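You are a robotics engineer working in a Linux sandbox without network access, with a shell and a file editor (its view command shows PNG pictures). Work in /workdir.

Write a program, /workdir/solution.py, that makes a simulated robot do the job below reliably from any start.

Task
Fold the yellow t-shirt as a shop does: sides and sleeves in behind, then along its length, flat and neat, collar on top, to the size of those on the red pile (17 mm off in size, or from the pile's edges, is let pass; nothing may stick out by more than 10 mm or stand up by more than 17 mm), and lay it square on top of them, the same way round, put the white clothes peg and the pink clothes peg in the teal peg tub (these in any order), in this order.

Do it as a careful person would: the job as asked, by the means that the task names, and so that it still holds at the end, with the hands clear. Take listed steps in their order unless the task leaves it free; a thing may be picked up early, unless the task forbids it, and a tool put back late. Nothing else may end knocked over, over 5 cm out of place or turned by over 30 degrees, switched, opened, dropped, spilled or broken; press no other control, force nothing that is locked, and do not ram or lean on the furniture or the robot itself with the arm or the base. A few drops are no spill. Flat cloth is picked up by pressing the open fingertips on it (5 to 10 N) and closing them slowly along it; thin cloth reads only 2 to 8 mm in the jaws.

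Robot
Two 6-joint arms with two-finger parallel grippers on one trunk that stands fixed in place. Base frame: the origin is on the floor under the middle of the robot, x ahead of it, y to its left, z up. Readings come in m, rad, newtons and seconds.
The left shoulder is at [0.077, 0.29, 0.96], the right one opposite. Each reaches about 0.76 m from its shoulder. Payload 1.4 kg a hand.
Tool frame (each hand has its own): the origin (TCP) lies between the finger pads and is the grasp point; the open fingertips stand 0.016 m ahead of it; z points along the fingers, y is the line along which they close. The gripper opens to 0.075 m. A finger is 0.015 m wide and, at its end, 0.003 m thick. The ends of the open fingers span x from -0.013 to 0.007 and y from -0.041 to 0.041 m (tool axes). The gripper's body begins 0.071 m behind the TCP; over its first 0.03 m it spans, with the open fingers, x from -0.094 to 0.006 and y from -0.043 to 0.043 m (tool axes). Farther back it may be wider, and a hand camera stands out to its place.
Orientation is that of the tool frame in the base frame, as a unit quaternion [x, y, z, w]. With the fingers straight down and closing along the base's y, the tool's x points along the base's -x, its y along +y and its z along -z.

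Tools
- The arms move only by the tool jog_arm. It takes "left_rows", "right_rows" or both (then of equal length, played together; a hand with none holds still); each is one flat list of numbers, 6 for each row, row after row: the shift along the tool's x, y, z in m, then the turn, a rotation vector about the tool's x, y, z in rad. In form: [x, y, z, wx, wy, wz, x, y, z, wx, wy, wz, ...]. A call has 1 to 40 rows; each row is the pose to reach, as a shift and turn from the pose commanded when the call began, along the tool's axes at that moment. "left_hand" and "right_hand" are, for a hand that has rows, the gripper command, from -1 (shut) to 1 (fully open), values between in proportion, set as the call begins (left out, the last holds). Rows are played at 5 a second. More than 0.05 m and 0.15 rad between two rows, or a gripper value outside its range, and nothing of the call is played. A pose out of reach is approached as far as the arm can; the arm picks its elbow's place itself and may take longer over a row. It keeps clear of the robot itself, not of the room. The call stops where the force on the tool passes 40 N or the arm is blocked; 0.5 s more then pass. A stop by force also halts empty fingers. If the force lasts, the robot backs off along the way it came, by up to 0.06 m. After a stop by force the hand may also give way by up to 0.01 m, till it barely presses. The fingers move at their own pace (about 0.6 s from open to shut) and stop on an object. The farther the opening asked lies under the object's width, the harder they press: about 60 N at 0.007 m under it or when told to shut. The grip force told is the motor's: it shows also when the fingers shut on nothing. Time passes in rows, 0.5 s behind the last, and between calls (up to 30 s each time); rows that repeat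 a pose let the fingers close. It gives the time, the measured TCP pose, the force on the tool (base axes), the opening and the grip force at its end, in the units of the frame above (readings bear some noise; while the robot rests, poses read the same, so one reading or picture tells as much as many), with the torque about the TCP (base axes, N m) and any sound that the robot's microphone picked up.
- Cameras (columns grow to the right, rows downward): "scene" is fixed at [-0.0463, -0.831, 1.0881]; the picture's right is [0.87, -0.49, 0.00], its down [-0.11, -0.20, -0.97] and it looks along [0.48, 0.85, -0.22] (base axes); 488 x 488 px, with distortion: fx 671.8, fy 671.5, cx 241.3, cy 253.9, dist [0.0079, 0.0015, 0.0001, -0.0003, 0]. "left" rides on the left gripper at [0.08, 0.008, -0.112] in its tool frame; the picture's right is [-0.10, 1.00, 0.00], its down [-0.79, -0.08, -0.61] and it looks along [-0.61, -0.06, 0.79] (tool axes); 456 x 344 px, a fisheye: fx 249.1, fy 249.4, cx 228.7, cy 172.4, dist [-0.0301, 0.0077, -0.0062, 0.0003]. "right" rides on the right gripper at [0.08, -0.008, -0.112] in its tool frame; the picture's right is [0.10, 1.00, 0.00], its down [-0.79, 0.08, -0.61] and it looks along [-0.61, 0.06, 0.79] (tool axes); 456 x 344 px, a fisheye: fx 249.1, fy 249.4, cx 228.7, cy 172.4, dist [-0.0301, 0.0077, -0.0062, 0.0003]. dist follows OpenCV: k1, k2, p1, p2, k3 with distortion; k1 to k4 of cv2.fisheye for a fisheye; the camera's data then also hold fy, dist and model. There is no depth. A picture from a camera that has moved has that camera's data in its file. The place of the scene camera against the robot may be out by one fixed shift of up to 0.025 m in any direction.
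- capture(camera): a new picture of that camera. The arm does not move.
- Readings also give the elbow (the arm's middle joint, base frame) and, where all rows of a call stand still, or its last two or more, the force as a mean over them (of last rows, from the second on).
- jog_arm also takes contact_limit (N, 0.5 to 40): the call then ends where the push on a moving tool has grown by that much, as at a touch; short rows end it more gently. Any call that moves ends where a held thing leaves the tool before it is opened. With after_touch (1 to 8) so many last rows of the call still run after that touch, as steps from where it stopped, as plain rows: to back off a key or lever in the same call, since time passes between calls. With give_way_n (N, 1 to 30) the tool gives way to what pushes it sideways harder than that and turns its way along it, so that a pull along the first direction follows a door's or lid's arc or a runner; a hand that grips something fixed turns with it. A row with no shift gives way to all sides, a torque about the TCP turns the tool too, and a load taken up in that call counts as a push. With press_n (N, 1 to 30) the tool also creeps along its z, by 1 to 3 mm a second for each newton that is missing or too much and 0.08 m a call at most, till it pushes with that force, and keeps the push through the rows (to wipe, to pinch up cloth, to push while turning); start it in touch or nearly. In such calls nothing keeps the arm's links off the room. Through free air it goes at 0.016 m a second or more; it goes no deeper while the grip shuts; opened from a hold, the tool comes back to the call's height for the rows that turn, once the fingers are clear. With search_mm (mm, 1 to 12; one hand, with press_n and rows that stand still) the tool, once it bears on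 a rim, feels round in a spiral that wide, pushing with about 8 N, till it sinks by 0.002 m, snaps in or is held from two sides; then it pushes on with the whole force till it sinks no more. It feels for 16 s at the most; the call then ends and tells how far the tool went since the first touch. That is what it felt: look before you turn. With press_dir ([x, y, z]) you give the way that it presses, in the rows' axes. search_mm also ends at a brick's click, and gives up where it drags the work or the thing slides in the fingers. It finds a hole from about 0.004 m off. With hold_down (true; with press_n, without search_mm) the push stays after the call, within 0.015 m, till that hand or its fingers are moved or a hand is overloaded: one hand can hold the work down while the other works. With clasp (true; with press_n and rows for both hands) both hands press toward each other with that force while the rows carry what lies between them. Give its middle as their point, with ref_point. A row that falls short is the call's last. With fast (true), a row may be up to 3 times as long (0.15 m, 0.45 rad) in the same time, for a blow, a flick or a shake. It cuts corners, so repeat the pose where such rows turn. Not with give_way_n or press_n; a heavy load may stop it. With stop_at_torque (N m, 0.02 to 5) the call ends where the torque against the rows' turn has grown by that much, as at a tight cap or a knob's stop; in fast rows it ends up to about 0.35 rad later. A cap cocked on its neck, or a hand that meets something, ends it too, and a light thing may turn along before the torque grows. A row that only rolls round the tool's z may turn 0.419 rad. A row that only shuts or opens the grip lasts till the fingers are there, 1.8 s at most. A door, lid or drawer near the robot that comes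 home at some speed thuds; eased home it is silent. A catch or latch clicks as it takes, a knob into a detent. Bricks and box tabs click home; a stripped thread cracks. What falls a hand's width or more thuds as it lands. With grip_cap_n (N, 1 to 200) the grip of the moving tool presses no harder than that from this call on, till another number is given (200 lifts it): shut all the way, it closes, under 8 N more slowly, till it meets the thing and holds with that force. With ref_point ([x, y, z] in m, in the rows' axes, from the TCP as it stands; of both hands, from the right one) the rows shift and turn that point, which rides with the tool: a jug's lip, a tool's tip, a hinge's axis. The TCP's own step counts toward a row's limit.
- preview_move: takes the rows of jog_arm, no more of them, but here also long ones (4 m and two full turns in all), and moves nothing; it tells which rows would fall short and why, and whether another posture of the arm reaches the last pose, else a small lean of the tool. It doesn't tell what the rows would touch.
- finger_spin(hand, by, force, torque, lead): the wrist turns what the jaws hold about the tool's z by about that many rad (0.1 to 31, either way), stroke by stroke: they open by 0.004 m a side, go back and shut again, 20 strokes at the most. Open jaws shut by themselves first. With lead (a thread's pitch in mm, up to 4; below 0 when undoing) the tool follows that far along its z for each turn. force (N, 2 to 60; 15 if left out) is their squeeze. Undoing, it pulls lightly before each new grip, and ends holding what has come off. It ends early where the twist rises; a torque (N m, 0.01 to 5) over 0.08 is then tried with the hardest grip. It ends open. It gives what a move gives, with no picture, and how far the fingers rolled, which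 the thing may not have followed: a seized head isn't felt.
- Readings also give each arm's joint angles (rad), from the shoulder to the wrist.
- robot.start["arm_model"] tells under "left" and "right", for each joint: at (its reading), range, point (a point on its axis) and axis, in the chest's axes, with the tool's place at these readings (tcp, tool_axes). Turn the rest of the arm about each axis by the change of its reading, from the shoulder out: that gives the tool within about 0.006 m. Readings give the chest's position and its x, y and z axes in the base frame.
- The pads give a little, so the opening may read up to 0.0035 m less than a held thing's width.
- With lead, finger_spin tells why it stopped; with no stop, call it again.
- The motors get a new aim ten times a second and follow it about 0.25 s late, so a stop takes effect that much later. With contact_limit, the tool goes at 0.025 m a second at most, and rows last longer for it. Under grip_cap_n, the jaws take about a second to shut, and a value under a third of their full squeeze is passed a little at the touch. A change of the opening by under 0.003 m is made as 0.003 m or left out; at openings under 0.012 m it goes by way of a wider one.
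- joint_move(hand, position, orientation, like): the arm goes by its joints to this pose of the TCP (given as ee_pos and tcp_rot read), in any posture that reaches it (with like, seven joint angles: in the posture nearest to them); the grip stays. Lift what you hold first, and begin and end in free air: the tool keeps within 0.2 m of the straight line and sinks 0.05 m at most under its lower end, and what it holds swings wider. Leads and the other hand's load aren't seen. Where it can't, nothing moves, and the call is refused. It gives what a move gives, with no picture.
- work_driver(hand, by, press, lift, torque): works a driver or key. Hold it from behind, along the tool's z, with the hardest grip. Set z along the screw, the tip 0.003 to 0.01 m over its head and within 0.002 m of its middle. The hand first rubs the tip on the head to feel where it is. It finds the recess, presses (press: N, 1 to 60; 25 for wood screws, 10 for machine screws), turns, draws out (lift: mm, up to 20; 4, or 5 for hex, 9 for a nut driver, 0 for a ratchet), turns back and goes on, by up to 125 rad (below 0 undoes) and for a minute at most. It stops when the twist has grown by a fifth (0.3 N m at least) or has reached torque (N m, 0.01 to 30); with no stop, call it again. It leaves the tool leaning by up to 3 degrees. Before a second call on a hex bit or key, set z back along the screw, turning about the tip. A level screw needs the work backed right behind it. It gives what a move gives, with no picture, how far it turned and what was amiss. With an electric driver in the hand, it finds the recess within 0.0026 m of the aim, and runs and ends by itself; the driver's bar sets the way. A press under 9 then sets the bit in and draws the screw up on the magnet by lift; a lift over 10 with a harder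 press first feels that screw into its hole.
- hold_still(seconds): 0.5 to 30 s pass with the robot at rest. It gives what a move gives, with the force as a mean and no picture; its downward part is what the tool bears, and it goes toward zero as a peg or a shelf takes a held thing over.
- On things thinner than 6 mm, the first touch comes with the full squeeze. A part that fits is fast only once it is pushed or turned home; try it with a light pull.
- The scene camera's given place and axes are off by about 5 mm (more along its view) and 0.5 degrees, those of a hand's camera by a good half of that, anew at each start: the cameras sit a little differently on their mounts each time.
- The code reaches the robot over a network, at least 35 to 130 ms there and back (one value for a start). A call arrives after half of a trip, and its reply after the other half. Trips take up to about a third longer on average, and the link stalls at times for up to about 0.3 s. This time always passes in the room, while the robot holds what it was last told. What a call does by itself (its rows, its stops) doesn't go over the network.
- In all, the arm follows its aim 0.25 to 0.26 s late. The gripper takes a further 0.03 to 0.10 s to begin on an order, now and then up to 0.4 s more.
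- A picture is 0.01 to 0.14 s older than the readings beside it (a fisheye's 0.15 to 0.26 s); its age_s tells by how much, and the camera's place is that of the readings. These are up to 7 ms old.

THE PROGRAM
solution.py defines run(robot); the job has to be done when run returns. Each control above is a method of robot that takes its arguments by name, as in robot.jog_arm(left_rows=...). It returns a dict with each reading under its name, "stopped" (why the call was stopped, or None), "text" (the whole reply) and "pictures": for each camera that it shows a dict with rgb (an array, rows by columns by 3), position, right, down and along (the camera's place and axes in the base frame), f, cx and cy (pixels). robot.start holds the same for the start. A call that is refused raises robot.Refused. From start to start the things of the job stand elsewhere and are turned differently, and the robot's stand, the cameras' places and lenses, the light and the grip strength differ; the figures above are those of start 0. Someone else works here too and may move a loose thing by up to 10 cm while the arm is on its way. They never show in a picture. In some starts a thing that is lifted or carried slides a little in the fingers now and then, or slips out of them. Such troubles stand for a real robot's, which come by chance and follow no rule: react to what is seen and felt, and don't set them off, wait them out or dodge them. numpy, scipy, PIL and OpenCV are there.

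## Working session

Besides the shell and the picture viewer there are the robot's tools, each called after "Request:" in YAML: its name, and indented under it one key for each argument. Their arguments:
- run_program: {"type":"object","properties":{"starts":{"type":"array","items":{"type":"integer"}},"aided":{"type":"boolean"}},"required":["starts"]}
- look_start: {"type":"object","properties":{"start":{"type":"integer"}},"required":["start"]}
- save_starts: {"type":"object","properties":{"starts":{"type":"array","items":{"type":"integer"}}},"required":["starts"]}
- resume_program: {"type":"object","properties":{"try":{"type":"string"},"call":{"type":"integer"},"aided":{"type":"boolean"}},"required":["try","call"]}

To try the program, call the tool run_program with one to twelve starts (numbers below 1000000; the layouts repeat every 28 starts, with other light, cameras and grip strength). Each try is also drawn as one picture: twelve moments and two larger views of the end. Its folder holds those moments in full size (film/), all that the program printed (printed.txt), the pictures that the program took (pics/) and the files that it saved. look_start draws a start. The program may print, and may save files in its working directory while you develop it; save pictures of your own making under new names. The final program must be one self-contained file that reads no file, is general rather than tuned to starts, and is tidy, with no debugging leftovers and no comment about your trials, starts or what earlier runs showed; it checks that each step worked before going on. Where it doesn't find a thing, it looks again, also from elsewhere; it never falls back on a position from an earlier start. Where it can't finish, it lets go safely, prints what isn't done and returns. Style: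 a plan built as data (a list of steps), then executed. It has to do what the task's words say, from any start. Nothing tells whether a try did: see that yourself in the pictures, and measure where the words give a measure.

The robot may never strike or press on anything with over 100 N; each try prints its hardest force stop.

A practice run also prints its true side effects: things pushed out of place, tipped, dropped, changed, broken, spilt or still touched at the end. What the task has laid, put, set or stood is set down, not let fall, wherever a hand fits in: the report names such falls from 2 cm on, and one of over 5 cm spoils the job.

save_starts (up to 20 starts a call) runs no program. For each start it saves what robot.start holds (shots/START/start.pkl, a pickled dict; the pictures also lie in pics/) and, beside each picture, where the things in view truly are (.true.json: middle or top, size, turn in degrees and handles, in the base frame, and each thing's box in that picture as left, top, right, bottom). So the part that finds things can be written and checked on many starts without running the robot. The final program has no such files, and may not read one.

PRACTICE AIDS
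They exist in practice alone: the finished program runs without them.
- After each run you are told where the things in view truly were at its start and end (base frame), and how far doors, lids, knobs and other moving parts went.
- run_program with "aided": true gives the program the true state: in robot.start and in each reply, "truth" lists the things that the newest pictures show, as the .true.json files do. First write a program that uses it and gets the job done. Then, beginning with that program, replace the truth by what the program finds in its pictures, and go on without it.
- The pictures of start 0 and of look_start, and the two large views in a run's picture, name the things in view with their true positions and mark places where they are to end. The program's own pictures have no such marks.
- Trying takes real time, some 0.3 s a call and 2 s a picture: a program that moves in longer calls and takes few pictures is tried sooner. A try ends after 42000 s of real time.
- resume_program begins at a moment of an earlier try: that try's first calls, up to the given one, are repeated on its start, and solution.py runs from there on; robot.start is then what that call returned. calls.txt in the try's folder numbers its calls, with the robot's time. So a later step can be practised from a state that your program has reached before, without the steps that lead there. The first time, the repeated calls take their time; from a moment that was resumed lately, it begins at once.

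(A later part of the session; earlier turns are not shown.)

```bash
cd /workdir && cat src/j_spread.py src/g_scene.py
```

```text
# ---------------------------------------------------------------- spreading the shirt

ALONG, OVERRUN, MOST_LAYS = np.pi / 2, 0.035, 24


class Lay:
    """A way to hang the shirt up and draw it out over the table, along the x of a frame.

    In that frame, `held` tells what each hand holds and `cloth` what the shirt covers in the end. The steps that follow
    need `pinches` (hand, place, closing, twist), `reaches` (hand, place) and `room` (places). The hands end at `height`.
    """

    def __init__(self, held, cloth, height, pinches, reaches=(), room=()):
        self.hands = {side: np.subtract(place, (OVERRUN, 0.0)) for side, place in held.items()}
        self.pinches, self.reaches, self.room, self.touchdown = pinches, reaches, room, np.subtract(min(cloth), (0.08, 0.0))
        self.height, self.rim = height, Line(cloth + cloth[:1], 0.045)
        self.cloth = np.r_[cloth, self.rim.points, [np.mean(cloth, 0)]]
        self.depth = np.mean([place[0] for place in held.values()]) - min(cloth)[0]
        self.travel = np.array([self.depth + 0.05, 0.0])

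    def frames(self, scene, arms):
        """The best places on the table for it, best first. Where room is short, the cloth may touch the pile."""
        spots, pile = scene.spots(0.0125, np.arange(0, 2 * np.pi, 0.08)), scene.things["pile"]
        cost = np.zeros(len(spots.turn))
        for place in self.cloth:
            cost = np.maximum(cost, worry(scene.room(spots(place), "pile") - 0.025, 0.008))
            spots, cost = spots[cost < 12], cost[cost < 12]
        cost += 5 * np.sqrt(worry(np.min([pile.gap(spots(place)) for place in self.cloth], 0) - 0.02, 0.008))
        cost += np.minimum(worry(scene.room(spots(self.touchdown))), 10)
        cost += worry(np.min([scene.things["tub"].gap(spots(place)) for place in (*self.cloth, self.touchdown)], 0) - 0.06)
        cost += sum(worry(scene.room(spots(place)), 0.01) for place in self.room)
        for side, place in self.reaches:
            cost += worry(arms[side].spare_reach(spots(place), 0.03) - 0.03, 0.04) + worry(TRUNK[0].gap(spots(place)) - 0.08)
        for side, end in self.hands.items():
            cost += worry(arms[side].spare_reach(spots(end), 0.0) - 0.03, 0.01) + worry(scene.gap(spots(end)) - 0.05, 0.012)
            cost += worry(arms[side].spare_reach(spots(end - self.travel), self.depth) - 0.02)
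            wrist = spots(end) + 0.12 * unit(arms[side].base[:2] - spots(end))
            cost += worry(scene.gap(wrist)) * np.clip((arms[side].distance(spots(end)) - 0.55) / 0.2, 0, 1)
            for place in (spots(end), spots(end - self.travel)):
                cost += worry(TRUNK[0].gap(place) - 0.07) + worry(scene.things["others"].gap(place) - 0.06)
        for side, place, closing, twist in self.pinches:
            cost += worry(arms[side].spare_pinch(spots(place), spots.turn + closing, twist) - 0.01, 0.012)
            cost += worry(scene.gap(spots(place)) - 0.045, 0.012)
        if len(self.hands) == 2:
            gap = spots(self.hands["left"]) - spots(self.hands["right"])
            cost += worry(gap[:, 1] - 0.1)
        for _ in range(5 if len(cost) else 0):
            frame = spots[cost.argmin()]
            cost[(norm(spots.origin - frame.origin) < 0.03) & (abs(wrap(spots.turn - frame.turn)) < 0.13)] = np.inf
            yield frame

    def ways(self, grips, frame, level):
        taken = np.array([grip.place for grip in grips.values()])
        ends = np.array([frame(self.hands[arm.side]) for arm in grips])
        starts = ends - self.travel @ frame.axes
        for i, arm in enumerate(grips):
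            starts += arm.within_reach(starts[i], self.depth + 0.03) - starts[i]
        turn = wrap(angle_of(ends[0] - ends[-1]) - angle_of(taken[0] - taken[-1]))
        twist, stations = 0.4 if len(grips) == 2 else 9.0, {}
        for (arm, grip), start, end in zip(grips.items(), starts, ends):
            offsets = grip.place - taken.mean(0), rot_z(-turn)[:2, :2] @ (start - starts.mean(0))
            rows = [station(grip.place, level + height, grip.closing, grip.twist) for height in (-0.003, 0.05)]
            for share, height in ((0.25, 0.65 * self.depth), (0.6, self.depth + 0.03), (1.0, self.depth + 0.03)):
                place = (1 - share) * taken.mean(0) + share * starts.mean(0)
                place += rot_z(share * turn)[:2, :2] @ ((1 - share) * offsets[0] + share * offsets[1])
                rows.append(station(place, height, grip.closing + share * turn, twist))
            stations[arm] = rows + [station(place, height, grip.closing + turn, twist) for place, height in
                                    ((start + 0.04 * frame.across, self.depth - 0.025), (end - 0.11 * frame.across, 0.065),
                                     (end - 0.04 * frame.across, 0.016 + self.height), (end, self.height))]
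        return ways_through(stations, np.array([25, 48, 48, 48, 35, 40, 22, 11]) / 1000)


def one_hand_lay(side, toward="right"):
    cloth = [(0.0, 0.0), (-0.15, 0.04), (-0.3, 0.08), (-0.45, 0.08), (-0.51, 0.0), (-0.45, -0.08), (-0.3, -0.08),
             (-0.15, -0.04)]
    other = "left" if toward == "right" else "right"
    return Lay({side: (0.02, 0.0)}, cloth, 0.015,
               [(toward, (-0.02, 0.0), 0.0, 1.0)] + [(other, (-0.47, y), 0.0, 0.7) for y in (-0.06, 0.06)])


def heap_lay(side):
    cloth = [(0.05, -0.1), (0.05, 0.1), (-0.3, 0.13), (-0.3, -0.13)]
    return Lay({side: (0.02, 0.0)}, cloth, 0.015, [("left", (-0.3, 0.0), 0.0, 1.0)])


def diagonal_lay(span):
    cloth = [(0.0, 0.0), (-0.13, 0.02), (-0.22, 0.07), (-0.28, 0.15), (-0.3, 0.25), (-0.295, 0.38), (0.0, span)]
    return Lay({"right": (0.02, 0.0), "left": (0.02, span)}, cloth, 0.035,
               [("right", (-0.28, 0.23), 0.0, 0.7), ("right", (-0.14, 0.03), 1.0, 0.7), ("left", (0.0, span), 0.0, 2.0),
                ("left", (-0.29, 0.37), 0.0, 2.0)])


def hem_lay(span):
    cloth = [(0.0, HALF_BODY), (-0.31, 0.2), (-0.43, 0.07), (-0.43, -0.07), (-0.31, -0.2), (0.0, -HALF_BODY)]
    return Lay({"right": (0.02, span / 2), "left": (0.02, -span / 2)}, cloth, 0.012,
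               [("right", (-0.37, 0.13), 0.0, 0.4), ("left", (-0.02, 0.14), 0.8, 0.8)])


def side_lay(shoulder, hem, edge, *needs):
    cloth = [(edge, 0.4), (0.05, 0.437), (-0.125, 0.437), (-0.24, 0.311), (-0.159, 0.0), (edge, 0.0)]
    return Lay({"right": shoulder, "left": hem}, cloth, 0.012, *needs)


FOLD_LINE, HEM_FLAP = 0.114, 0.037
BEFORE_FOLDING = [("right", (-FOLD_LINE, 0.39), ALONG, 0.4), ("left", (HEM_FLAP - HALF_BODY, 0.02), ALONG, 0.4)]


def folding_lay(span):
    return side_lay((0.112, span + 0.016), (0.102, 0.016), 0.095,
                    [("left", (-0.226, 0.313), 0.6, 0.5), ("left", (-0.147, 0.014), 0.0, 0.9),
                     ("right", (0.08, 0.4), 0.9, 0.4)], [("right", (0.08, y)) for y in (0.14, 0.62)],
                    [(0.11, 0.42), *((-0.11, y) for y in (0.1, 0.2, 0.3, 0.4)), (-0.16, 0.48)])


def taut(hem, shoulder):
    """How far apart the hands keep these grips so that the cloth between them hangs smooth."""
    return max(norm(shoulder.place - hem.place), 0.35) + 0.02


class Spreader:
    """Hangs the shirt up and lays it out, again and again, till it lies flat and face up."""

    def __init__(self, rig, scene, hands, eyes):
        self.rig, self.scene, self.hands, self.eyes = rig, scene, hands, eyes
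        self.done, self.missed, self.laid, self.strip = [None], [], None, None

    def hang(self, grips, lay):
        """Does one lay; False if the arms cannot reach, or have missed the cloth there twice."""
        spot = np.mean([grip.place for grip in grips.values()], 0)
        if sum(norm(spot - missed) < 0.025 for missed in self.missed) > 1:
            return False
        grips = {arm: grip.suited_to(arm) for arm, grip in grips.items()}
        level = self.scene.level([grip.place - out * heading(grip.closing) for grip in grips.values()
                                  for out in (0.0, PINCH.opening)])
        if level is None or min(arm.spare_pinch(grip.place, 0.0, 2.0) for arm, grip in grips.items()) < -0.05:
            return False
        for frame in lay.frames(self.scene, {arm.side: arm for arm in self.rig.arms}):
            course = self.hands.plan([lay.ways(grips, frame, level)])
            if course:
                if not self.hands.take(course):
                    self.missed.append(spot)
                    raise Miss("the fingers did not get hold of the shirt")
                self.laid, self.missed = frame if self.hands.follow(course) else None, []
                self.hands.set_down(course)
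                self.scene.shirt = frame(lay.rim.widened(0.04))
                return True
        return False

    def side_move(self, hem, shoulder):
        lay = side_lay((0.125, taut(hem, shoulder) + 0.016), (0.13, 0.016), 0.145, BEFORE_FOLDING)
        return "side", {self.rig.right: shoulder, self.rig.left: hem}, lay

    def side_moves(self, sight, frame, hems):
        """Ways to take a side by its hem and its shoulder. Taking the side x < 0 turns the shirt over."""
        last, open_side = self.done[-1], sight.open_side()
        sides = (-1,) if last == "side" else (1, -1) if sight.face_up(frame) else (-1, 1)
        if open_side and sides[0] == -1:
            yield self.side_move(*sight.line_grips(open_side, (0.122, 0.122)))
        for (x, y), side in itertools.product(((0.13, 0.398), (0.165, 0.378), (0.105, 0.41)), sides):
            if hems[side] and (sight.shows_shoulder(frame, side) or last == "hem"):
                yield self.side_move(hems[side], sight.grip_near(frame(side * x, y), 0.4))
        if self.strip:
            yield self.side_move(sight.grip_near(self.strip(-0.13, -0.04), 0.8), sight.grip_near(self.strip(-0.085, 0.42), 0.4))

    def middle_moves(self, sight):
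        for arm, share in itertools.product(self.rig.by_distance(sight.outline.centre), (0.0, 0.4, 0.65, 0.8, 0.95)):
            place = (1 - share) * sight.outline.centre + share * sight.grip_near(arm.base[:2], 0.0).place
            closing = arm.bearing(place) + ALONG
            yield "middle", {arm: Grip(place + PINCH.scoop * heading(closing), closing, 0.6)}, heap_lay(arm.side)

    def moves(self, sight):
        """What could be done after the last lays, the most promising first: its name, the grips and the lay."""
        if self.scene.things["pile"].gap(sight.outline.centre) < 0:
            yield from self.middle_moves(sight)
        (left, right), last, frame = self.rig.arms, self.done[-1], sight.pose()
        known = sight.outline.area > 0.078 and sight.shows(WHOLE_SHIRT, frame) > 0.3
        hems = {side: sight.hem_grip(frame, side) if known else None for side in (1, -1)}
        if last != "twist" and not set(self.done[-6:]) <= {"side", "fold"}:
            yield from self.side_moves(sight, frame, hems)
        if all(hems.values()) and last != "hem" and sight.shows(CORNERS[1] + CORNERS[-1], frame) > 0.55:
            corners = sorted(hems.values(), key=lambda grip: grip.place @ (0.5, 1.0))
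            yield "hem", dict(zip((right, left), corners)), hem_lay(norm(corners[0].place - corners[1].place) + 0.01)
        lowest = sight.grip_far_from(sight.outline.centre if self.laid is None else
                                     self.laid.origin if last in ("end", "middle") else self.laid(2.0, 0.2))
        ends = sorted([lowest, sight.grip_far_from(lowest.place)], key=lambda grip: grip.place[1])
        span = norm(ends[0].place - ends[1].place)
        if last == "end" and span > 0.37:
            yield "ends", {right: ends[0], left: ends[1]}, diagonal_lay(span + 0.02)
        hem_first = sight.is_hem_corner(lowest.place) != (self.done.count("ends") % 4 == 3)
        for arm in self.rig.arms:
            yield "end", {arm: lowest}, one_hand_lay(arm.side, "left" if hem_first else "right")
        for arm in self.rig.arms:
            yield "end", {arm: sight.grip_near(arm.base[:2] + (0.35, 0.0), 1.0)}, one_hand_lay(arm.side)
        yield from self.middle_moves(sight)

    def spread(self):
        for _ in range(MOST_LAYS):
            sight = self.eyes.look()
            open_side = self.done[-1] == "side" and sight.open_side()
            if open_side and sight.face_up(open_side[1]):
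                self.done.append("fold")
                return
            try:
                self.done.append(next(name for name, grips, lay in self.moves(sight) if self.hang(grips, lay)))
            except StopIteration:
                raise Trouble("the shirt is out of reach") from None
            except Miss:
                continue
            self.strip = None
        raise Trouble("the shirt could not be spread out")


# ---------------------------------------------------------------- the things on the table

PEGS = ("white peg", "pink peg")
SIZES = {"white peg": (0.07, 0.021, 0.016), "pink peg": (0.07, 0.021, 0.016), "tub": (0.11, 0.075, 0.04)}
FOLDED, PILE_HEIGHT = np.array([0.189, 0.229]), 0.042


def long_axis(outline):
    m = cv2.moments(np.float32(outline) * 1000)
    return np.arctan2(2 * m["mu11"], m["mu20"] - m["mu02"]) / 2


def shared_outline(views, grid, height, colour):
    """The outline, at this height, of what has the colour in every view that sees it."""
    mask, seen = True, False
    for view in views:
        image, quality = rectify(view, grid, height)
        mask, seen = mask & (colour(Colours(image)) | (quality <= 0)), seen | (quality > 0)
    mask = ndimage.binary_opening(mask & seen, iterations=2)
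    if mask.sum() * grid.cell**2 < 0.002:
        raise Trouble("a thing is not where it was seen before")
    return Outline(mask, grid)


class Scene:
    """Where the things lie, and where the table is free."""

    def __init__(self, rig):
        self.rig, self.survey = rig, Survey(rig)
        self.things = {}
        self.pile = self.shirt = None
        self.shirt_views = []

    def explore(self):
        self.survey.run()
        self.map_table()
        self.find_pile()
        for name in SIZES:
            self.locate(name)

    def map_table(self):
        """Finds the shirt, and beyond it where the table's other things begin."""
        grid = Grid((0.45, 0.25), 0.75, 0.01)
        places = grid.all_places()[self.survey.margin(grid.all_places()) > 0.03]
        counts = np.zeros((len(places), 3))
        for view in self.survey.views:
            colours = Colours(view.image())
            masks = np.dstack([view.clear(), colours.table, colours.shirt]) & view.clear()[..., None]
            at = np.clip(view.pixels(on_plane(places, 0.0)), 0, [455, 343]).astype(int)
            counts += masks[at[:, 1], at[:, 0]]
        seen, bare, yellow = counts.T
        shirt = (yellow > 0.5 * seen) & (yellow > 3)
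        if not shirt.any():
            raise Trouble("the yellow shirt is not in sight")
        table = Frame(np.median(places[shirt], axis=0), self.survey.table[0])
        self.shirt = disc(table.origin, 0.17)
        along = table.local(places)[:, 1]
        taken = np.sort(np.r_[along[(bare < 0.3 * seen) & (along > 0.3) & (places[:, 0] > 0.22)], [0.7] * 9])
        self.things["others"] = Block(table(0.0, taken[8] + 0.49), table.turn, (1.0, 0.5), TABLE + 0.3)
        for arm, columns in self.rig.outlooks.items():
            clear = (self.things["others"].gap(bodies(arm.base, columns[0])[3]) - BALLS).min(1) > 0.02
            self.rig.outlooks[arm] = [column[clear] for column in columns]

    def find_pile(self):
        place = self.survey.places["pile"]
        for arm in self.rig.by_distance(place):
            views = self.rig.look_round(arm, disc(place, 0.17), 3)
            outline = shared_outline(views, Grid(place, 0.2, 0.001), 0.025, lambda colours: colours.things["pile"])
            collar = outline.find(COLLAR)[0]
            if outline.agreement(COLLAR, collar, 0.003) > 0.75:
                self.pile = Frame(Packet(outline, collar.turn).frame.origin, collar.turn)
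                self.things["pile"] = Block(self.pile.origin, collar.turn, FOLDED / 2, TABLE + PILE_HEIGHT)
                return
        raise Trouble("the collar of the red pile is not to be seen")

    def sightings(self, name, place):
        for radius in (0.07, 0.3):
            for arm in self.rig.by_distance(place):
                for view in self.rig.look_round(arm, disc(place, radius), 3):
                    for outline in find_landmark(view, Colours(view.image()), name, 0.6):
                        if self.on_table(centroid(outline)) and self.things["pile"].gap(centroid(outline)) > 0.008:
                            yield outline

    def locate(self, name):
        """Looks for a peg or the tub, first where it last was, till it is seen from close by."""
        for _ in range(4):
            last = self.survey.places[name]
            outline = next(self.sightings(name, last), None)
            if outline is None:
                break
            place = self.survey.places[name] = centroid(outline)
            if norm(place - last) < 0.03:
                size = np.array(SIZES[name])
                self.things[name] = Block(place, long_axis(outline), size[:2] / 2, TABLE + size[2])
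                return self.things[name]
        raise Trouble(f"the {name} is not to be seen")

    def on_table(self, places):
        return (self.survey.margin(places) > -0.02) & (self.things["others"].gap(places) > -0.02)

    def level(self, places):
        """The height of what lies under all of these places, or None at the pile's edge."""
        gaps = self.things["pile"].gap(np.array(places))
        return 0.0 if gaps.min() > 0.012 else PILE_HEIGHT if gaps.max() < -0.012 else None

    def blocks(self, *but):
        return [block for name, block in self.things.items() if name not in but]

    def gap(self, places, *but):
        return np.min([block.gap(places) for block in self.blocks(*but) + TRUNK[:1]], 0)

    def room(self, places, *but):
        """How far these places are from the table's edges, the robot and the things."""
        return np.minimum(self.survey.margin(places), self.gap(places, *but))

    def spots(self, step, turns):
        """Frames all over the table."""
        places = Grid((0.45, 0.1), 0.65, step).all_places().reshape(-1, 2)
        places = places[self.on_table(places)]
        return Frame(np.repeat(places, len(turns), 0), np.tile(turns, len(places)))
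```

```bash
cd /workdir && cat src/e_planner.py src/m_pegs.py
```

```text
# ---------------------------------------------------------------- planning the arms' postures

BALLS = np.array([0.02, 0.03, 0.03, 0.05, 0.038, 0.027, 0.016, 0.048, 0.046, 0.06, 0.048, 0.045, 0.05, 0.04, 0.04, 0.04])
TRANSIT_ROWS, HOVER_HEIGHTS, HOVER_ASIDE = 7, (0.085, 0.05, 0.025, 0.01), (0.06, 0.025, 0.0, 0.0)
TOUCH_ROW = TRANSIT_ROWS + len(HOVER_HEIGHTS)
OPEN_ROW, HOLD_ROW = TOUCH_ROW + 1, TOUCH_ROW + 2


def bodies(base, q):
    """For many postures at once: the fingertips, the tool's y and z axes, and the centres of the arm's BALLS."""
    swing, lift, bend, tilt, yaw, roll = np.moveaxis(q[..., None], -2, 0)
    out = np.concatenate([np.cos(swing), np.sin(swing), 0 * swing], -1)
    side = out[..., [1, 0, 2]] * [-1, 1, 0]

    def ray(angle):
        return np.sin(angle) * out + np.cos(angle) * UP

    elbow = base + SHOULDER * out + UPPER_ARM * ray(lift)
    knuckle = elbow + FOREARM * ray(lift + bend + FOREARM_BEND)
    back, ahead, under = -ray(lift + bend), ray(lift + bend + tilt), ray(lift + bend + tilt + np.pi / 2)
    wrist = knuckle + WRIST * ahead
    across, z = np.cos(yaw) * side + np.sin(yaw) * ahead, np.cos(yaw) * ahead - np.sin(yaw) * side
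    x, y = np.cos(roll) * under + np.sin(roll) * across, np.cos(roll) * across - np.sin(roll) * under
    tip = wrist + TIP[0] * x + TIP[2] * z
    roots = tip - 0.03 * x - 0.07 * z
    return tip, y, z, np.stack([
        tip - 0.008 * x - 0.035 * z, roots + 0.033 * y, roots - 0.033 * y, wrist + 0.082 * z, wrist + 0.04 * z,
        tip + 0.08 * x - 0.13 * z, tip + 0.035 * x - 0.13 * z, wrist, wrist - 0.045 * under, knuckle,
        knuckle + 0.08 * back, knuckle + 0.16 * back, knuckle + 0.24 * back,
        *(base + share * (elbow - base) for share in (0.25, 0.5, 0.75))], -2)


class Block:
    """An upright box that the arms keep clear of."""

    def __init__(self, centre, turn, half, top):
        self.centre, self.turn, self.half, self.top = np.asarray(centre, float), turn, np.asarray(half, float), top

    def beyond(self, places):
        return abs((np.asarray(places)[..., :2] - self.centre) @ rot_z(self.turn)[:2, :2]) - self.half

    def gap(self, places):
        """Signed distance of places (x, y) or points (x, y, z)."""
        over = self.beyond(places)
        if np.shape(places)[-1] == 3:
            over = np.concatenate([over, places[..., 2:] - self.top], -1)
        return norm(np.maximum(over, 0)) + np.minimum(over.max(-1), 0)


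TRUNK = [Block((0.0, 0.0), 0.0, (0.158, 0.445), 0.897), Block((0.0, 0.0), 0.0, (0.03, 0.03), 2.0)]


class Grasp:
    """How the open fingers take hold, and the `least` that they then hold.

    They touch down with `force`, `slide` on over the table, and shut while the hand moves on by `scoop`. To let go they
    open by `release`. The hand gives other things a `berth`.
    """

    def __init__(self, opening, force, least, release, scoop=0.0, slide=0.0, berth=0.012):
        self.opening, self.force, self.least, self.release = opening, force, least, release
        self.scoop, self.slide, self.berth = scoop, slide, berth


class Way:
    """Where a hand's fingertips are to be row by row, the direction in which they close, and their lean that way.

    `twist`, `tilt` and `slack` say by how much the closing, the pointing and the place may comfortably be off.
    """

    def __init__(self, places, closing, twist, lean=0.0, tilt=0.8, slack=0.001):
        self.places = np.array(places, float)
        self.closing, self.twist, self.lean, self.tilt, self.slack = (np.broadcast_to(v, len(self.places)).astype(float)
                                                                      for v in (closing, twist, lean, tilt, slack))
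        self.pointing = np.c_[(heading(self.closing) * np.sin(self.lean)).T, -np.cos(self.lean)]

    @classmethod
    def like(cls, places, tool, slack):
        """A way on which the hand keeps this orientation."""
        way = cls(places, angle_of(np.cross(UP, tool[:, 0]) if abs(tool[2, 1]) > 0.7 else tool[:, 1]), 0.2, 0.0, 0.3, slack)
        way.pointing[:] = tool[:, 2]
        return way

    def with_approach(self, grasp, side):
        """The way with an approach before it that comes down from the arm's own `side`."""
        first, inward = np.r_[np.zeros(HOLD_ROW, int), :len(self.places)], heading(self.closing[0])
        way = Way(*(v[first] for v in (self.places, self.closing, self.twist, self.lean, self.tilt, self.slack)))
        way.places[:HOLD_ROW] -= grasp.scoop * np.r_[inward * np.cos(self.lean[0]), np.sin(self.lean[0])]
        way.places[:OPEN_ROW, :2] -= grasp.slide * inward
        way.places[:TOUCH_ROW, 2] += np.r_[[0.15] * TRANSIT_ROWS, HOVER_HEIGHTS]
        way.places[TRANSIT_ROWS:TOUCH_ROW, 1] += side * np.array(HOVER_ASIDE)
        way.slack[TRANSIT_ROWS:TOUCH_ROW] += 0.2 * np.array(HOVER_ASIDE)
        way.twist[:TRANSIT_ROWS] = way.tilt[:TRANSIT_ROWS] = way.slack[:TRANSIT_ROWS] = 9.0
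        return way


class Course:
    """Joint tracks along the hands' ways that keep within the joints' ranges and clear of everything.

    With a `grasp`, they begin with the approach that it needs.
    """

    def __init__(self, ways, blocks, grasp=None):
        self.arms, self.blocks, self.grasp = list(ways), blocks, grasp
        self.ways = [way.with_approach(grasp, arm.sign * (len(ways) - 1)) if grasp else way for arm, way in ways.items()]
        self.length, self.row = len(self.ways[0].places), HOLD_ROW if grasp else 0
        rows = np.arange(self.length)[:, None]
        self.transit = (rows < TRANSIT_ROWS) & bool(grasp)
        self.berth = np.r_[0.012, 0.012, [grasp.berth if grasp else 0.012] * 7] + 0.02 * self.transit
        self.level = (rows == TOUCH_ROW) & bool(grasp and not grasp.slide)
        self.pressing = self.level & bool(grasp and grasp.force)
        self.start = np.concatenate([arm.aim + arm.joint_error(arm.aim) for arm in self.arms])
        self.idle = [bodies(arm.partner.base, arm.partner.aim)[3] for arm in self.arms]
        guesses = itertools.product(*(self.guesses(arm, way) for arm, way in zip(self.arms, self.ways)))
        rough = min((self.improve(np.hstack(guess), 7) for guess in guesses), key=lambda result: result[0])
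        self.cost, q = self.improve(rough[1], 25)
        jumps = np.diff(q[self.row:], axis=0, prepend=q[[self.row]] if grasp else self.start[None])
        self.fault = max(abs(self.strains(q)[0]).max(), abs(jumps).max() / 0.12)
        self.sound = self.fault < 5
        self.tracks = {arm: np.array([row - arm.joint_error(row) for row in q[:, 6 * i:6 * i + 6]])
                       for i, arm in enumerate(self.arms)}

    def part(self, rows):
        return {arm: np.array([np.interp(rows, np.arange(self.length), joint) for joint in track.T]).T
                for arm, track in self.tracks.items()}

    def guesses(self, arm, way):
        bearings = np.unwrap([arm.bearing(p) for p in way.places])
        rolls = np.unwrap(bearings + np.pi / 2 - way.closing, period=np.pi) * (way.twist.min() < 3)
        wanted = (rolls.max() + rolls.min()) / 2 if self.grasp else rolls[0] - arm.aim[5]
        rolls -= np.pi * np.round(wanted / np.pi)
        other = rolls - np.pi * np.sign(rolls.mean() + 1e-9)
        leans = np.clip((arm.distance(way.places) - 0.42) * 3, 0, 1.3) + 3 * np.maximum(way.places[:, 2] - 0.95, 0)
        options = [rolls] + [other] * bool(self.grasp and abs(other).max() < 2.4)
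        if way.lean.min() > 1.2:
            sides = (-1, 1) if self.grasp else np.sign(arm.aimed_pose()[1][2:, 1])
            bearings, leans, options = way.closing, way.lean, np.outer(sides, np.full(self.length, np.pi / 2))
        if not self.grasp:
            yield np.tile(arm.aim, (self.length, 1))
        for option in options:
            q = np.array([inverse(arm.base, p, tool_frame(bearing, min(lean, 1.7), roll))
                          for p, bearing, lean, roll in zip(way.places, bearings, leans, np.clip(option, -1.9, 1.9))])
            if self.grasp:
                q[:TRANSIT_ROWS] = np.linspace(arm.aim, q[0], TRANSIT_ROWS + 1)[1:]
            yield np.clip(q, JOINT_LOW + 0.1, JOINT_HIGH)

    def strains(self, q):
        """What must hold and what is only wished for, each scaled so that 1 is slight."""
        musts, wishes, balls = [], [], []
        for i, (arm, way) in enumerate(zip(self.arms, self.ways)):
            joints = q[..., 6 * i:6 * i + 6]
            read = joints - arm.error[:6]
            tip, y, z, centres = bodies(arm.base + arm.error[22:25], joints)
            balls.append(np.stack([centres, bodies(arm.base, read)[3]]))
            hand = balls[-1][..., 1:10, :]
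            gaps = [block.gap(hand[0]) - self.berth for block in self.blocks] + [block.gap(hand[1]) - 0.032 for block in TRUNK]
            gaps = np.min(gaps + [hand[0][..., 2] - TABLE - 0.002, norm(hand[1] - arm.base) - 0.082], 0) - BALLS[1:10]
            musts += [(tip - way.places) / way.slack[:, None], np.minimum(gaps, 0) / 0.002,
                      np.maximum(TABLE + 0.1 - tip[..., 2:], 0) * self.transit / 0.005,
                      (read - np.clip(read, JOINT_LOW, JOINT_HIGH)) / 0.005, y[..., 2:] * self.level / 0.015,
                      np.maximum(z[..., 2:] + 0.69, 0) * self.pressing / 0.01,
                      np.maximum(0.85 - read[..., 2:3], 0) * self.pressing / 0.06]
            astray = y[..., 0] * np.sin(way.closing) - y[..., 1] * np.cos(way.closing)
            wishes += [np.stack([astray, 0.7 * (y * way.pointing).sum(-1)], -1) / way.twist[:, None],
                       (z - way.pointing) / way.tilt[:, None], np.maximum(1.2 - read[..., 2:3], 0) / 0.35]
        one, other = (balls + self.idle)[:2]
        gaps = (norm(one[..., None, :] - other[..., None, :, :]) - BALLS - BALLS[:, None]).min((0, -1))
        musts.append(np.maximum(0.028 + 0.05 * self.transit - gaps, 0) / 0.002)
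        wishes.append(np.maximum(0.06 - gaps, 0) / 0.03)
        return np.concatenate(musts, -1), np.concatenate(wishes, -1)

    def improve(self, q, rounds):
        """Damped Gauss-Newton on the strains and on the tracks' roughness."""
        count, width = q.shape
        stiffness, damping = 0.2**-2, 30.0

        def cost_of(track):
            steps = np.diff(track, axis=0, prepend=self.start[None])
            return sum((part**2).sum() for part in self.strains(track)) + stiffness * (steps**2).sum()

        cost = cost_of(q)
        for _ in range(rounds):
            strain = np.concatenate(self.strains(q + 1e-5 * np.eye(width + 1, width, -1)[:, None]), -1)
            change = ((strain[1:] - strain[0]) * 1e5).transpose(1, 0, 2)
            steps = np.diff(q, axis=0, prepend=self.start[None], append=q[-1:])
            slope = (change @ strain[0][..., None])[..., 0] - stiffness * np.diff(steps, axis=0)
            squares, bands = change @ change.transpose(0, 2, 1), np.zeros((width + 1, count, width))
            for k in range(width):
                bands[k, :, :width - k] = np.diagonal(squares, k, 1, 2)
            bands[width] = -stiffness
            diagonal = bands[0] + stiffness * np.r_[[2] * (count - 1), 1][:, None]
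            for _ in range(6):
                bands[0] = diagonal + damping
                trial = q - solveh_banded(bands.reshape(width + 1, -1), slope.ravel(), lower=True).reshape(q.shape)
                gain = cost - cost_of(trial)
                damping *= 0.4 if gain > 0 else 8
                if gain > 0:
                    q, cost = trial, cost - gain
                    break
            if gain < 0.02:
                break
        return cost, q


# ---------------------------------------------------------------- the pegs

PEG_GRASP = Grasp(0.045, 0.0, 0.006, 0.03)


class Pegs:
    """Moves the clothes pegs out of the shirt's way, and later into their tub."""

    def __init__(self, rig, scene, hands):
        self.rig, self.scene, self.hands = rig, scene, hands

    def ways(self, arm, peg, place, turn, height):
        """The way of a peg to this place, no higher than the things between require."""
        swing = arm.bearing(place) - arm.bearing(peg.centre)
        places = np.linspace(peg.centre, place, 12)
        closings = peg.turn + np.pi / 2 + np.linspace(0, swing + wrap(turn - peg.turn - swing, np.pi), len(places))
        heights = 0.025 + np.max([np.interp(block.gap(places), (0.045, 0.1), (block.top - TABLE, 0))
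                                  for block in self.scene.blocks()], 0)
        stops = [(peg.centre, 0.0, closings[0], 0.06), *zip(places, heights, closings, np.linspace(0.3, 0.15, len(places))),
                 (place, height, closings[-1], 0.1)]
        return ways_through({arm: [station(*stop, tilt=0.4) for stop in stops]}, np.r_[0.02, [0.03] * 11, 0.013])

    def shift(self, name, options, may_lower=lambda view: True):
        """Takes the peg along the first of the ways that can be followed; True if it was set down at its end."""
        hands = self.hands
        course = hands.plan(options, PEG_GRASP, name)
        if course is None:
            raise Trouble(f"the {name} is out of reach")
        if not hands.take(course):
            return False
        arm, places = course.arms[0], course.ways[0].places
        overhead = np.flatnonzero(norm(places[:, :2] - places[-1, :2]) < 0.001)[0]
        arrived = hands.follow(course, overhead) and may_lower(self.rig.snap(arm)) and hands.follow(course)
        if not arrived and arm.width > HOLDS_CLOTH:
            hands.advance(course, HOLD_ROW)
        self.scene.survey.places[name] = arm.pose()[0][:2]
        hands.let_go([arm], PEG_GRASP.release)
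        return arrived

    def intrusion(self, places):
        """How far these places lie within the part of the table that the shirt needs."""
        along = left_of(heading(self.scene.survey.table[0]))
        return (places - self.scene.pile.origin) @ along

    def parking(self, name, peg):
        """Ways to free spots beside the pile or the tub."""
        scene = self.scene
        spots = scene.spots(0.01, np.arange(0, np.pi, 0.2))
        spots = spots[(self.intrusion(spots.origin) < 0.2) & (scene.survey.margin(spots.origin) > 0.03)]
        rim = ((-0.04, 0), (0.04, 0), (0, -0.035), (0, 0.035), (0, 0), *itertools.product((-0.03, 0.03), (-0.015, 0.015)))
        room = np.min([scene.room(spots(x, y), name) for x, y in rim], 0)
        cost = worry(-self.intrusion(spots.origin), 0.04) + worry(room - 0.012, 0.008)
        for arm in self.rig.by_distance(scene.things["tub"].centre):
            reach = arm.spare_pinch(spots.origin, spots.turn + np.pi / 2, 0.0)
            costs = np.where((room > 0.004) & (reach > 0), cost + worry(reach - 0.02, 0.01), np.inf)
            for _ in range(4):
                if np.isfinite(costs).any():
                    spot = spots[costs.argmin()]
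                    costs[(norm(spots.origin - spot.origin) < 0.03) & (abs(spots.turn - spot.turn) < 0.7)] = np.inf
                    yield self.ways(arm, peg, spot.origin, spot.turn, 0.002)

    def clear_away(self, name):
        """Lays the peg down where the shirt will not sweep over it."""
        moved = False
        for _ in range(5):
            peg = self.scene.locate(name)
            if self.intrusion(peg.centre) < (0.1 if moved else 0.0):
                return
            moved = self.shift(name, self.parking(name, peg))
        raise Trouble(f"the {name} could not be moved aside")

    def contents(self, tub):
        """Where in the tub the pegs that it holds are seen."""
        grid = Grid(tub.centre, 0.07, 0.001)
        view = next(self.rig.look_round(self.rig.by_distance(tub.centre)[0], disc(tub.centre, 0.07), 1))
        colours, places = Colours(rectify(view, grid, 0.015)[0]), grid.all_places()
        found = {name: places[colours.in_tub[name] & (tub.gap(places) < -0.004)] for name in PEGS}
        return {name: seen.mean(0) for name, seen in found.items() if len(seen) > 150}

    def into_tub(self, peg, tub, contents):
        """Ways into the emptier half of the tub, the deepest first."""
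        inside = Frame(tub.centre, tub.turn)
        half = inside(0.0, -np.copysign(0.01, sum(inside.local(place)[1] for place in contents.values())))
        for height in (0.01, 0.02, 0.035, 0.05):
            for arm in self.rig.by_distance(tub.centre):
                nearer = inside(np.clip(inside.local(arm.base[:2]), [-0.012, -0.008], [0.012, 0.008]))
                for place in (half, nearer):
                    yield self.ways(arm, peg, place, tub.turn, height)

    def tub_is_below(self, view):
        tub = self.scene.things["tub"]
        around = on_plane(disc(tub.centre, 0.06), 0.03)
        at = np.clip(view.pixels(around[tub.gap(around[:, :2]) < 0]), 0, [455, 343]).astype(int)[:, ::-1]
        seen = clear_pixels(view.arm.side, False)[tuple(at.T)]
        return seen.sum() < 8 or Colours(view.image()).table[tuple(at[seen].T)].mean() < 0.3

    def put_in_tub(self, name):
        for _ in range(6):
            tub = self.scene.locate("tub")
            contents = self.contents(tub)
            if name in contents:
                del self.scene.things[name]
                return
            self.shift(name, self.into_tub(self.scene.locate(name), tub, contents), self.tub_is_below)
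        raise Trouble(f"the {name} could not be put into the tub")
```

```bash
cd /workdir && cat src/i_sight.py src/c_motion.py
```

```text
# ---------------------------------------------------------------- seeing the shirt

FLANKS = {side: SLOPES[side] + SLEEVES[side] + SIDES[side] for side in (1, -1)}
CORNERS = {side: SIDES[side] + HEMS[side] for side in (1, -1)}
RIGHT_ANGLE = Line([(-0.15, 0.0), (0.0, 0.0), (0.0, 0.15)])
OPEN_SHOULDER = COLLAR + SLOPES[-1]
OPEN_HALF = COLLAR + FLANKS[-1] + HEMS[-1]
WHOLE_SHIRT = BODY + SLEEVES[1] + SLEEVES[-1]
PINCH_DEPTH = 0.027


class Grip:
    """Where the inner finger stands on the cloth, the direction in which the outer one closes, and its leeway."""

    def __init__(self, place, closing, twist):
        self.place, self.closing, self.twist = place, closing, twist

    def suited_to(self, arm):
        """The grip crossing the rim as obliquely as this arm needs to reach it."""
        swivel = min(np.linspace(-0.9, 0.9, 13), key=lambda turn: abs(turn) - 40 * min(
            arm.spare_pinch(self.place, self.closing + turn, self.twist) + 0.01, 0))
        inward = PINCH_DEPTH * heading(self.closing)
        return Grip(self.place + (np.cos(swivel) - 1) * inward + np.sin(swivel) / 2 * left_of(inward),
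                    self.closing + swivel, self.twist)


class Sight:
    """The shirt from above: its outline, where the print on its chest shows, and what is `seen` at all."""

    def __init__(self, outline, colours, seen):
        self.outline, self.seen = outline, seen
        inside = ndimage.binary_erosion(outline.mask, iterations=4)
        self.print = outline.grid.all_places()[ndimage.binary_opening(colours.print & inside)]

    def face_up(self, frame):
        return (norm(self.print - frame(0.0, 0.283)) < 0.08).sum() * self.outline.grid.cell**2 > 1.5e-4

    def pose(self):
        """The frame in which the flat shirt explains most of the outline."""
        patterns = (BODY, *FLANKS.values(), CORNERS[1] + CORNERS[-1])
        frames = [frame for pattern in patterns for frame in self.outline.find(pattern, 5)]
        return max(frames, key=lambda frame: self.shows(WHOLE_SHIRT, frame))

    def shows(self, pattern, frame):
        return self.outline.agreement(pattern, frame, 0.008)

    def edge_grip(self, index, twist, depth=PINCH_DEPTH):
        """A grip across the rim at one of its points."""
        points = self.outline.points
        along = points[(index + 7) % len(points)] - points[index - 7]
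        inward = left_of(unit(along))
        return Grip(points[index] + depth * inward, angle_of(inward), twist)

    def grip_near(self, place, twist):
        return self.edge_grip(norm(self.outline.points - place).argmin(), twist)

    def hem_grip(self, frame, side):
        """A grip at this corner of the hem; None if the rim has no corner thereabouts."""
        points = frame.local(self.outline.points) * [side, 1]
        off = norm(points - (HALF_BODY, 0.0))
        index = np.where(off < 0.16, points @ (0.7, -1.0), -np.inf).argmax()
        return self.edge_grip(index, 0.8) if off[index] < 0.12 else None

    def open_side(self):
        """The frames that go with the hem's corner and with the shoulder on the side x < 0; None unless both show."""
        yokes = [self.outline.refine(OPEN_SHOULDER, frame, 0.008)
                 for pattern in (OPEN_SHOULDER + SLEEVES[-1], OPEN_HALF) for frame in self.outline.find(pattern, 5)]
        yoke = max(yokes, key=lambda frame: self.shows(OPEN_SHOULDER, frame) + 2 * self.shows(WHOLE_SHIRT, frame))
        for hem in self.outline.find(CORNERS[-1], 16):
            if (min(self.shows(CORNERS[-1], hem), self.shows(OPEN_SHOULDER, yoke)) > 0.72
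                    and abs(wrap(hem.turn - yoke.turn)) < 0.6 and norm(hem(-0.11, 0.25) - yoke(-0.11, 0.25)) < 0.05):
                return hem, yoke
        return None

    def line_grips(self, frames, lines):
        """Grips at the hem and at the shoulder of the open side, so far from the shirt's middle."""
        for frame, line, sign in zip(frames, lines, (1, -1)):
            points = frame.local(self.outline.points)
            edge = (sign * points[abs(points[:, 0] + line) < 0.003, 1]).min()
            yield Grip(frame(-line, sign * (edge + PINCH_DEPTH)), frame.turn + sign * np.pi / 2, 0.3)

    def is_hem_corner(self, place):
        return any(self.shows(RIGHT_ANGLE, frame) > 0.88 and norm(frame.origin - place) < 0.06
                   for frame in self.outline.find(RIGHT_ANGLE))

    def shows_shoulder(self, frame, side):
        return norm(self.outline.points - frame(side * 0.13, 0.398)).min() < 0.035

    def grip_far_from(self, place):
        return self.edge_grip(norm(self.outline.points - place).argmax(), 0.7, 0.03)


class Eyes:
    """Looks for the shirt where it is expected, and farther afield till all of it is seen; views serve till a grasp."""

    def __init__(self, rig, scene):
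        self.rig, self.scene = rig, scene

    def sight(self, views, centre, height):
        grid = Grid(centre, 0.45, 0.0015)
        image, seen = top_view(views, grid, height)
        colours, on_table = Colours(image), self.scene.on_table(grid.all_places())
        mask = ndimage.binary_opening((colours.shirt | colours.print) & seen & on_table, iterations=2)
        return Sight(Outline(mask, grid), colours, seen) if mask.sum() * grid.cell**2 > 0.004 else None

    def look(self, height=0.005):
        centre, views = self.scene.shirt.mean(0), self.scene.shirt_views
        places = np.vstack([centre + (self.scene.shirt[k::1 + k] - centre) * share
                            for k, share in enumerate((1.0, 0.75, 0.5, 0.25))])
        for turn in range(5):
            size = norm(places - places.mean(0)).max()
            if turn or not views:
                views += self.rig.look_at(self.rig.by_distance(places.mean(0))[0], places, 1 + min(int(size / 0.11), 3))
            sight = self.sight(views, centre, height)
            if sight is None:
                places = self.scene.spots(0.07, [0.0]).origin
                continue
            outline, grid = sight.outline, sight.outline.grid
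            whole = np.r_[outline.points, grid.all_places()[::10, ::10][outline.mask[::10, ::10] > 0]]
            cut = whole[~grid.sample(ndimage.binary_erosion(sight.seen, iterations=5), whole)]
            if not len(cut):
                self.scene.shirt = outline.widened(0.03)[::10]
                return sight
            places, centre = disc(cut[len(cut) // 2], 0.1), outline.centre
        raise Trouble("the yellow shirt is not to be seen")


# ---------------------------------------------------------------- motion

class Rig:
    """Moves both arms in the base frame, making up for their calibration and friction."""

    def __init__(self, robot):
        self.robot = robot
        self.left, self.right = Arm("left", robot.start), Arm("right", robot.start)
        self.arms = self.right.partner, self.left.partner = [self.left, self.right]
        self.outlooks = {arm: self.make_outlooks(arm) for arm in self.arms}

    def note(self, reply):
        for arm in self.arms:
            arm.update(reply)

    def get_in_step(self, arm, q):
        """An absolute move, after which the commanded pose is known."""
        p, tool = forward(arm.base, q)
        reply = self.robot.joint_move(hand=arm.side, position=(p - TIP_AHEAD * tool[:, 2]).tolist(),
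                                      orientation=Rotation.from_matrix(tool).as_quat().tolist())
        arm.way = np.sign(q - arm.read)
        self.note(reply)
        arm.aim, arm.command, arm.in_step = q.copy(), q.copy(), True

    def recover(self, arm):
        """After a call that broke off: up into free air and back in step."""
        p, tool = forward(arm.base, arm.read)
        away = 0.04 * UP * (p[2] < TABLE + 0.12) + 0.02 * unit(forward(arm.base, arm.rest_joints())[0] - p)
        self.note(self.robot.jog_arm(**{arm.side + "_rows": [float(x) for share in (0.7, 1.4)
                                                             for x in (*(share * tool.T @ away), 0, 0, 0)]}))
        for q in (np.clip(arm.read, JOINT_LOW + 0.05, JOINT_HIGH - 0.05), arm.rest_joints()):
            try:
                return self.get_in_step(arm, q)
            except self.robot.Refused:
                continue
        raise Trouble(f"the {arm.side} arm is stuck")

    @staticmethod
    def commands(arm, track, pushes):
        """Joint commands that lead the track by the friction and press down with the given forces."""
        way, last, out = arm.way, arm.aim, []
        for q, push in zip(track, pushes):
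            way = np.clip(way + (q - last) / 0.004, -1, 1)
            points, axes, tool = skeleton(arm.base, q)
            torque = np.cross(axes, points[5] + tool @ TIP - points) @ (-push * UP)
            out.append(q + JOINT_LAG * way + torque / JOINT_STIFFNESS)
            last = q
        return np.clip(out, JOINT_LOW - [0, 0, 0.08, 0.03, 0.03, 0.04], JOINT_HIGH + 0.035), way

    def play(self, tracks, jaws=None, push=0.0, settle=0):
        """Plays joint tracks of equal length; False if the robot broke them off."""
        count = len(next(iter(tracks.values())))
        plans, ways = {}, {}
        for arm, track in tracks.items():
            commands, ways[arm] = self.commands(arm, track, np.broadcast_to(push, count))
            plans[arm] = [arm.command, *commands, *[commands[-1]] * settle]
        longest, i = 0.0, 1
        while i < len(plans[arm]):
            size = max(self.row_size(a, plan[i - 1], plan[i]) for a, plan in plans.items())
            if size > 2.9:
                for plan in plans.values():
                    plan.insert(i, (plan[i - 1] + plan[i]) / 2)
            else:
                longest, i = max(longest, size), i + 1
        for first in range(1, i, 40):
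            call = {"fast": True} if longest > 0.98 else {}
            for arm, plan in plans.items():
                call[arm.side + "_rows"] = self.rows(arm, plan[first - 1], plan[first:first + 40])
                if jaws and arm in jaws:
                    arm.jaw = jaws[arm]
                    call[arm.side + "_hand"] = float(np.clip(2 * arm.jaw / JAW_OPEN - 1, -1, 1))
            reply = self.robot.jog_arm(**call)
            self.note(reply)
            if reply["stopped"] or "out of reach" in reply["text"]:
                for arm in plans:
                    arm.aim, arm.command, arm.in_step = arm.read.copy(), arm.read.copy(), False
                return False
        for arm, plan in plans.items():
            arm.aim, arm.command, arm.way = np.array(tracks[arm][-1]), plan[-1], ways[arm]
        return True

    def allows(self, tracks):
        """Asks the robot whether it would follow these tracks."""
        call = {}
        for arm, track in tracks.items():
            commands = self.commands(arm, track, np.zeros(len(track)))[0]
            call[arm.side + "_rows"] = self.rows(arm, arm.command, commands[::-1 - len(track) // 40][::-1])
        try:
            return "would meet" not in self.robot.preview_move(**call)["text"]
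        except self.robot.Refused:
            return True

    @staticmethod
    def rows(arm, origin, commands):
        p0, tool0 = forward(arm.base, origin)
        rows = []
        for q in commands:
            p, tool = forward(arm.base, q)
            rows += [*(tool0.T @ (p - p0 - TIP_AHEAD * (tool[:, 2] - tool0[:, 2]))), *turn_of(tool0.T @ tool)]
        return [float(x) for x in rows]

    def row_size(self, arm, q0, q1):
        row = self.rows(arm, q0, [q1])
        return max(norm(row[:3]) / 0.05, norm(row[3:]) / 0.15)

    def swing(self, goals, jaws=None, settle=0, floor=0.1):
        """Moves by the joints through free air, keeping the fingertips `floor` above the table on the way."""
        count = int(max(np.ceil(abs((q - arm.aim) * [1, 1, 1, 0.7, 0.7, 0.6]).max() / 0.2) for arm, q in goals.items()))
        count = max(count, 1)
        tracks = {}
        for arm, goal in goals.items():
            tracks[arm] = [arm.aim + (goal - arm.aim) * i / count for i in range(1, count + 1)]
            for q in tracks[arm][:-1]:
                while forward(arm.base, q)[0][2] < TABLE + floor and q[1] > -0.9:
                    q[1] -= 0.03
        if not self.play(tracks, jaws, settle=settle):
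            for arm in goals:
                self.recover(arm)

    def grip(self, jaws, rows=3, push=0.0):
        return self.play({arm: [arm.aim] * rows for arm in jaws}, jaws, push)

    def rest(self, *arms):
        goals = {arm: arm.rest_joints() for arm in arms if abs(arm.rest_joints() - arm.aim).max() > 0.02}
        if goals:
            self.swing(goals)

    def snap(self, arm):
        return View(arm, np.array(self.robot.capture(camera=arm.side)["pictures"][arm.side]["rgb"]))

    def view_from(self, arm, q):
        self.swing({arm: q}, {arm: 0.0}, settle=2)
        if arm.width > 0.004:
            self.grip({arm: 0.0}, 2)
        return self.snap(arm)

    @staticmethod
    def make_outlooks(arm):
        """Postures well above the table to look from, with the camera's place and axes in each."""
        postures = np.random.default_rng(1).uniform([-1.2, -0.5, 0.5, 0.3, -0.8, -1.8], [1.2, 1.3, 2.0, 1.48, 0.8, 1.8],
                                                    (7000, 6))
        kept = []
        for q in postures:
            p, tool = forward(arm.base, q)
            if p[2] > TABLE + 0.17 and 0.22 < p[0] < 0.7 and tool[2, 2] < -0.5 and -0.1 < p[1] * arm.sign < 0.48:
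                kept.append((q, p + tool @ arm.mount[0], tool @ arm.mount[1]))
        return [np.array(column) for column in zip(*kept)]

    def outlook_quality(self, arm, points):
        """For each outlook and point, how sharply and how squarely the point is seen past the other arm."""
        _, places, axes = self.outlooks[arm]
        offsets = points - places[:, None]
        at = np.clip(arm.lens.pixels(offsets @ axes), 0, [455, 343]).astype(int)
        clear = ndimage.binary_erosion(clear_pixels(arm.side, True), iterations=6)
        balls = bodies(arm.partner.base, arm.partner.aim)[3] - places[:, None]
        along = np.maximum(unit(offsets) @ balls.transpose(0, 2, 1), 0)
        hidden = (norm(balls)[:, None]**2 - along**2 < BALLS**2).any(-1)
        return (clear[at[..., 1], at[..., 0]] & ~hidden) * abs(offsets[..., 2])**3 / norm(offsets)**4

    def free_outlooks(self, arm):
        """Parks the other arm unless it holds something, and tells which outlooks can be reached past it."""
        other = arm.partner
        if not other.holding:
            self.rest(other)
        balls = bodies(arm.base, np.linspace(arm.rest_joints(), self.outlooks[arm][0], 3)[1:])[3]
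        gaps = norm(balls[..., None, :] - bodies(other.base, other.aim)[3]) - BALLS - BALLS[:, None]
        return gaps.min((0, 2, 3)) > 0.05

    def look_at(self, arm, places, count):
        """`count` views that together show these places on the table best."""
        quality = self.free_outlooks(arm)[:, None] * self.outlook_quality(arm, on_plane(places, 0.0))
        chosen = []
        for _ in range(3 * count):
            chosen = chosen[1:] if len(chosen) == count else chosen
            had = quality[chosen].max(0) if chosen else 0.0
            chosen.append(np.log(np.maximum(quality, had) + 0.01 * quality + 0.05).sum(1).argmax())
        postures = sorted(self.outlooks[arm][0][chosen], key=lambda q: abs(q - arm.aim).max())
        return [self.view_from(arm, np.clip(q - arm.joint_error(q), JOINT_LOW, JOINT_HIGH)) for q in postures]

    def look_round(self, arm, places, count):
        """Views of these places from `count` different sides, taken as they are asked for."""
        self.rest(arm.partner)
        postures, cameras, _ = self.outlooks[arm]
        merit = np.log(self.outlook_quality(arm, on_plane(places, 0.02)) + 0.05).sum(1)
        for _ in range(count):
            best = merit.argmax()
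            merit[norm(cameras - cameras[best]) < 0.09] = -np.inf
            yield self.view_from(arm, np.clip(postures[best] - arm.joint_error(postures[best]), JOINT_LOW, JOINT_HIGH))

    def by_distance(self, place):
        return sorted(self.arms, key=lambda arm: (arm.holding, arm.distance(place)))
```

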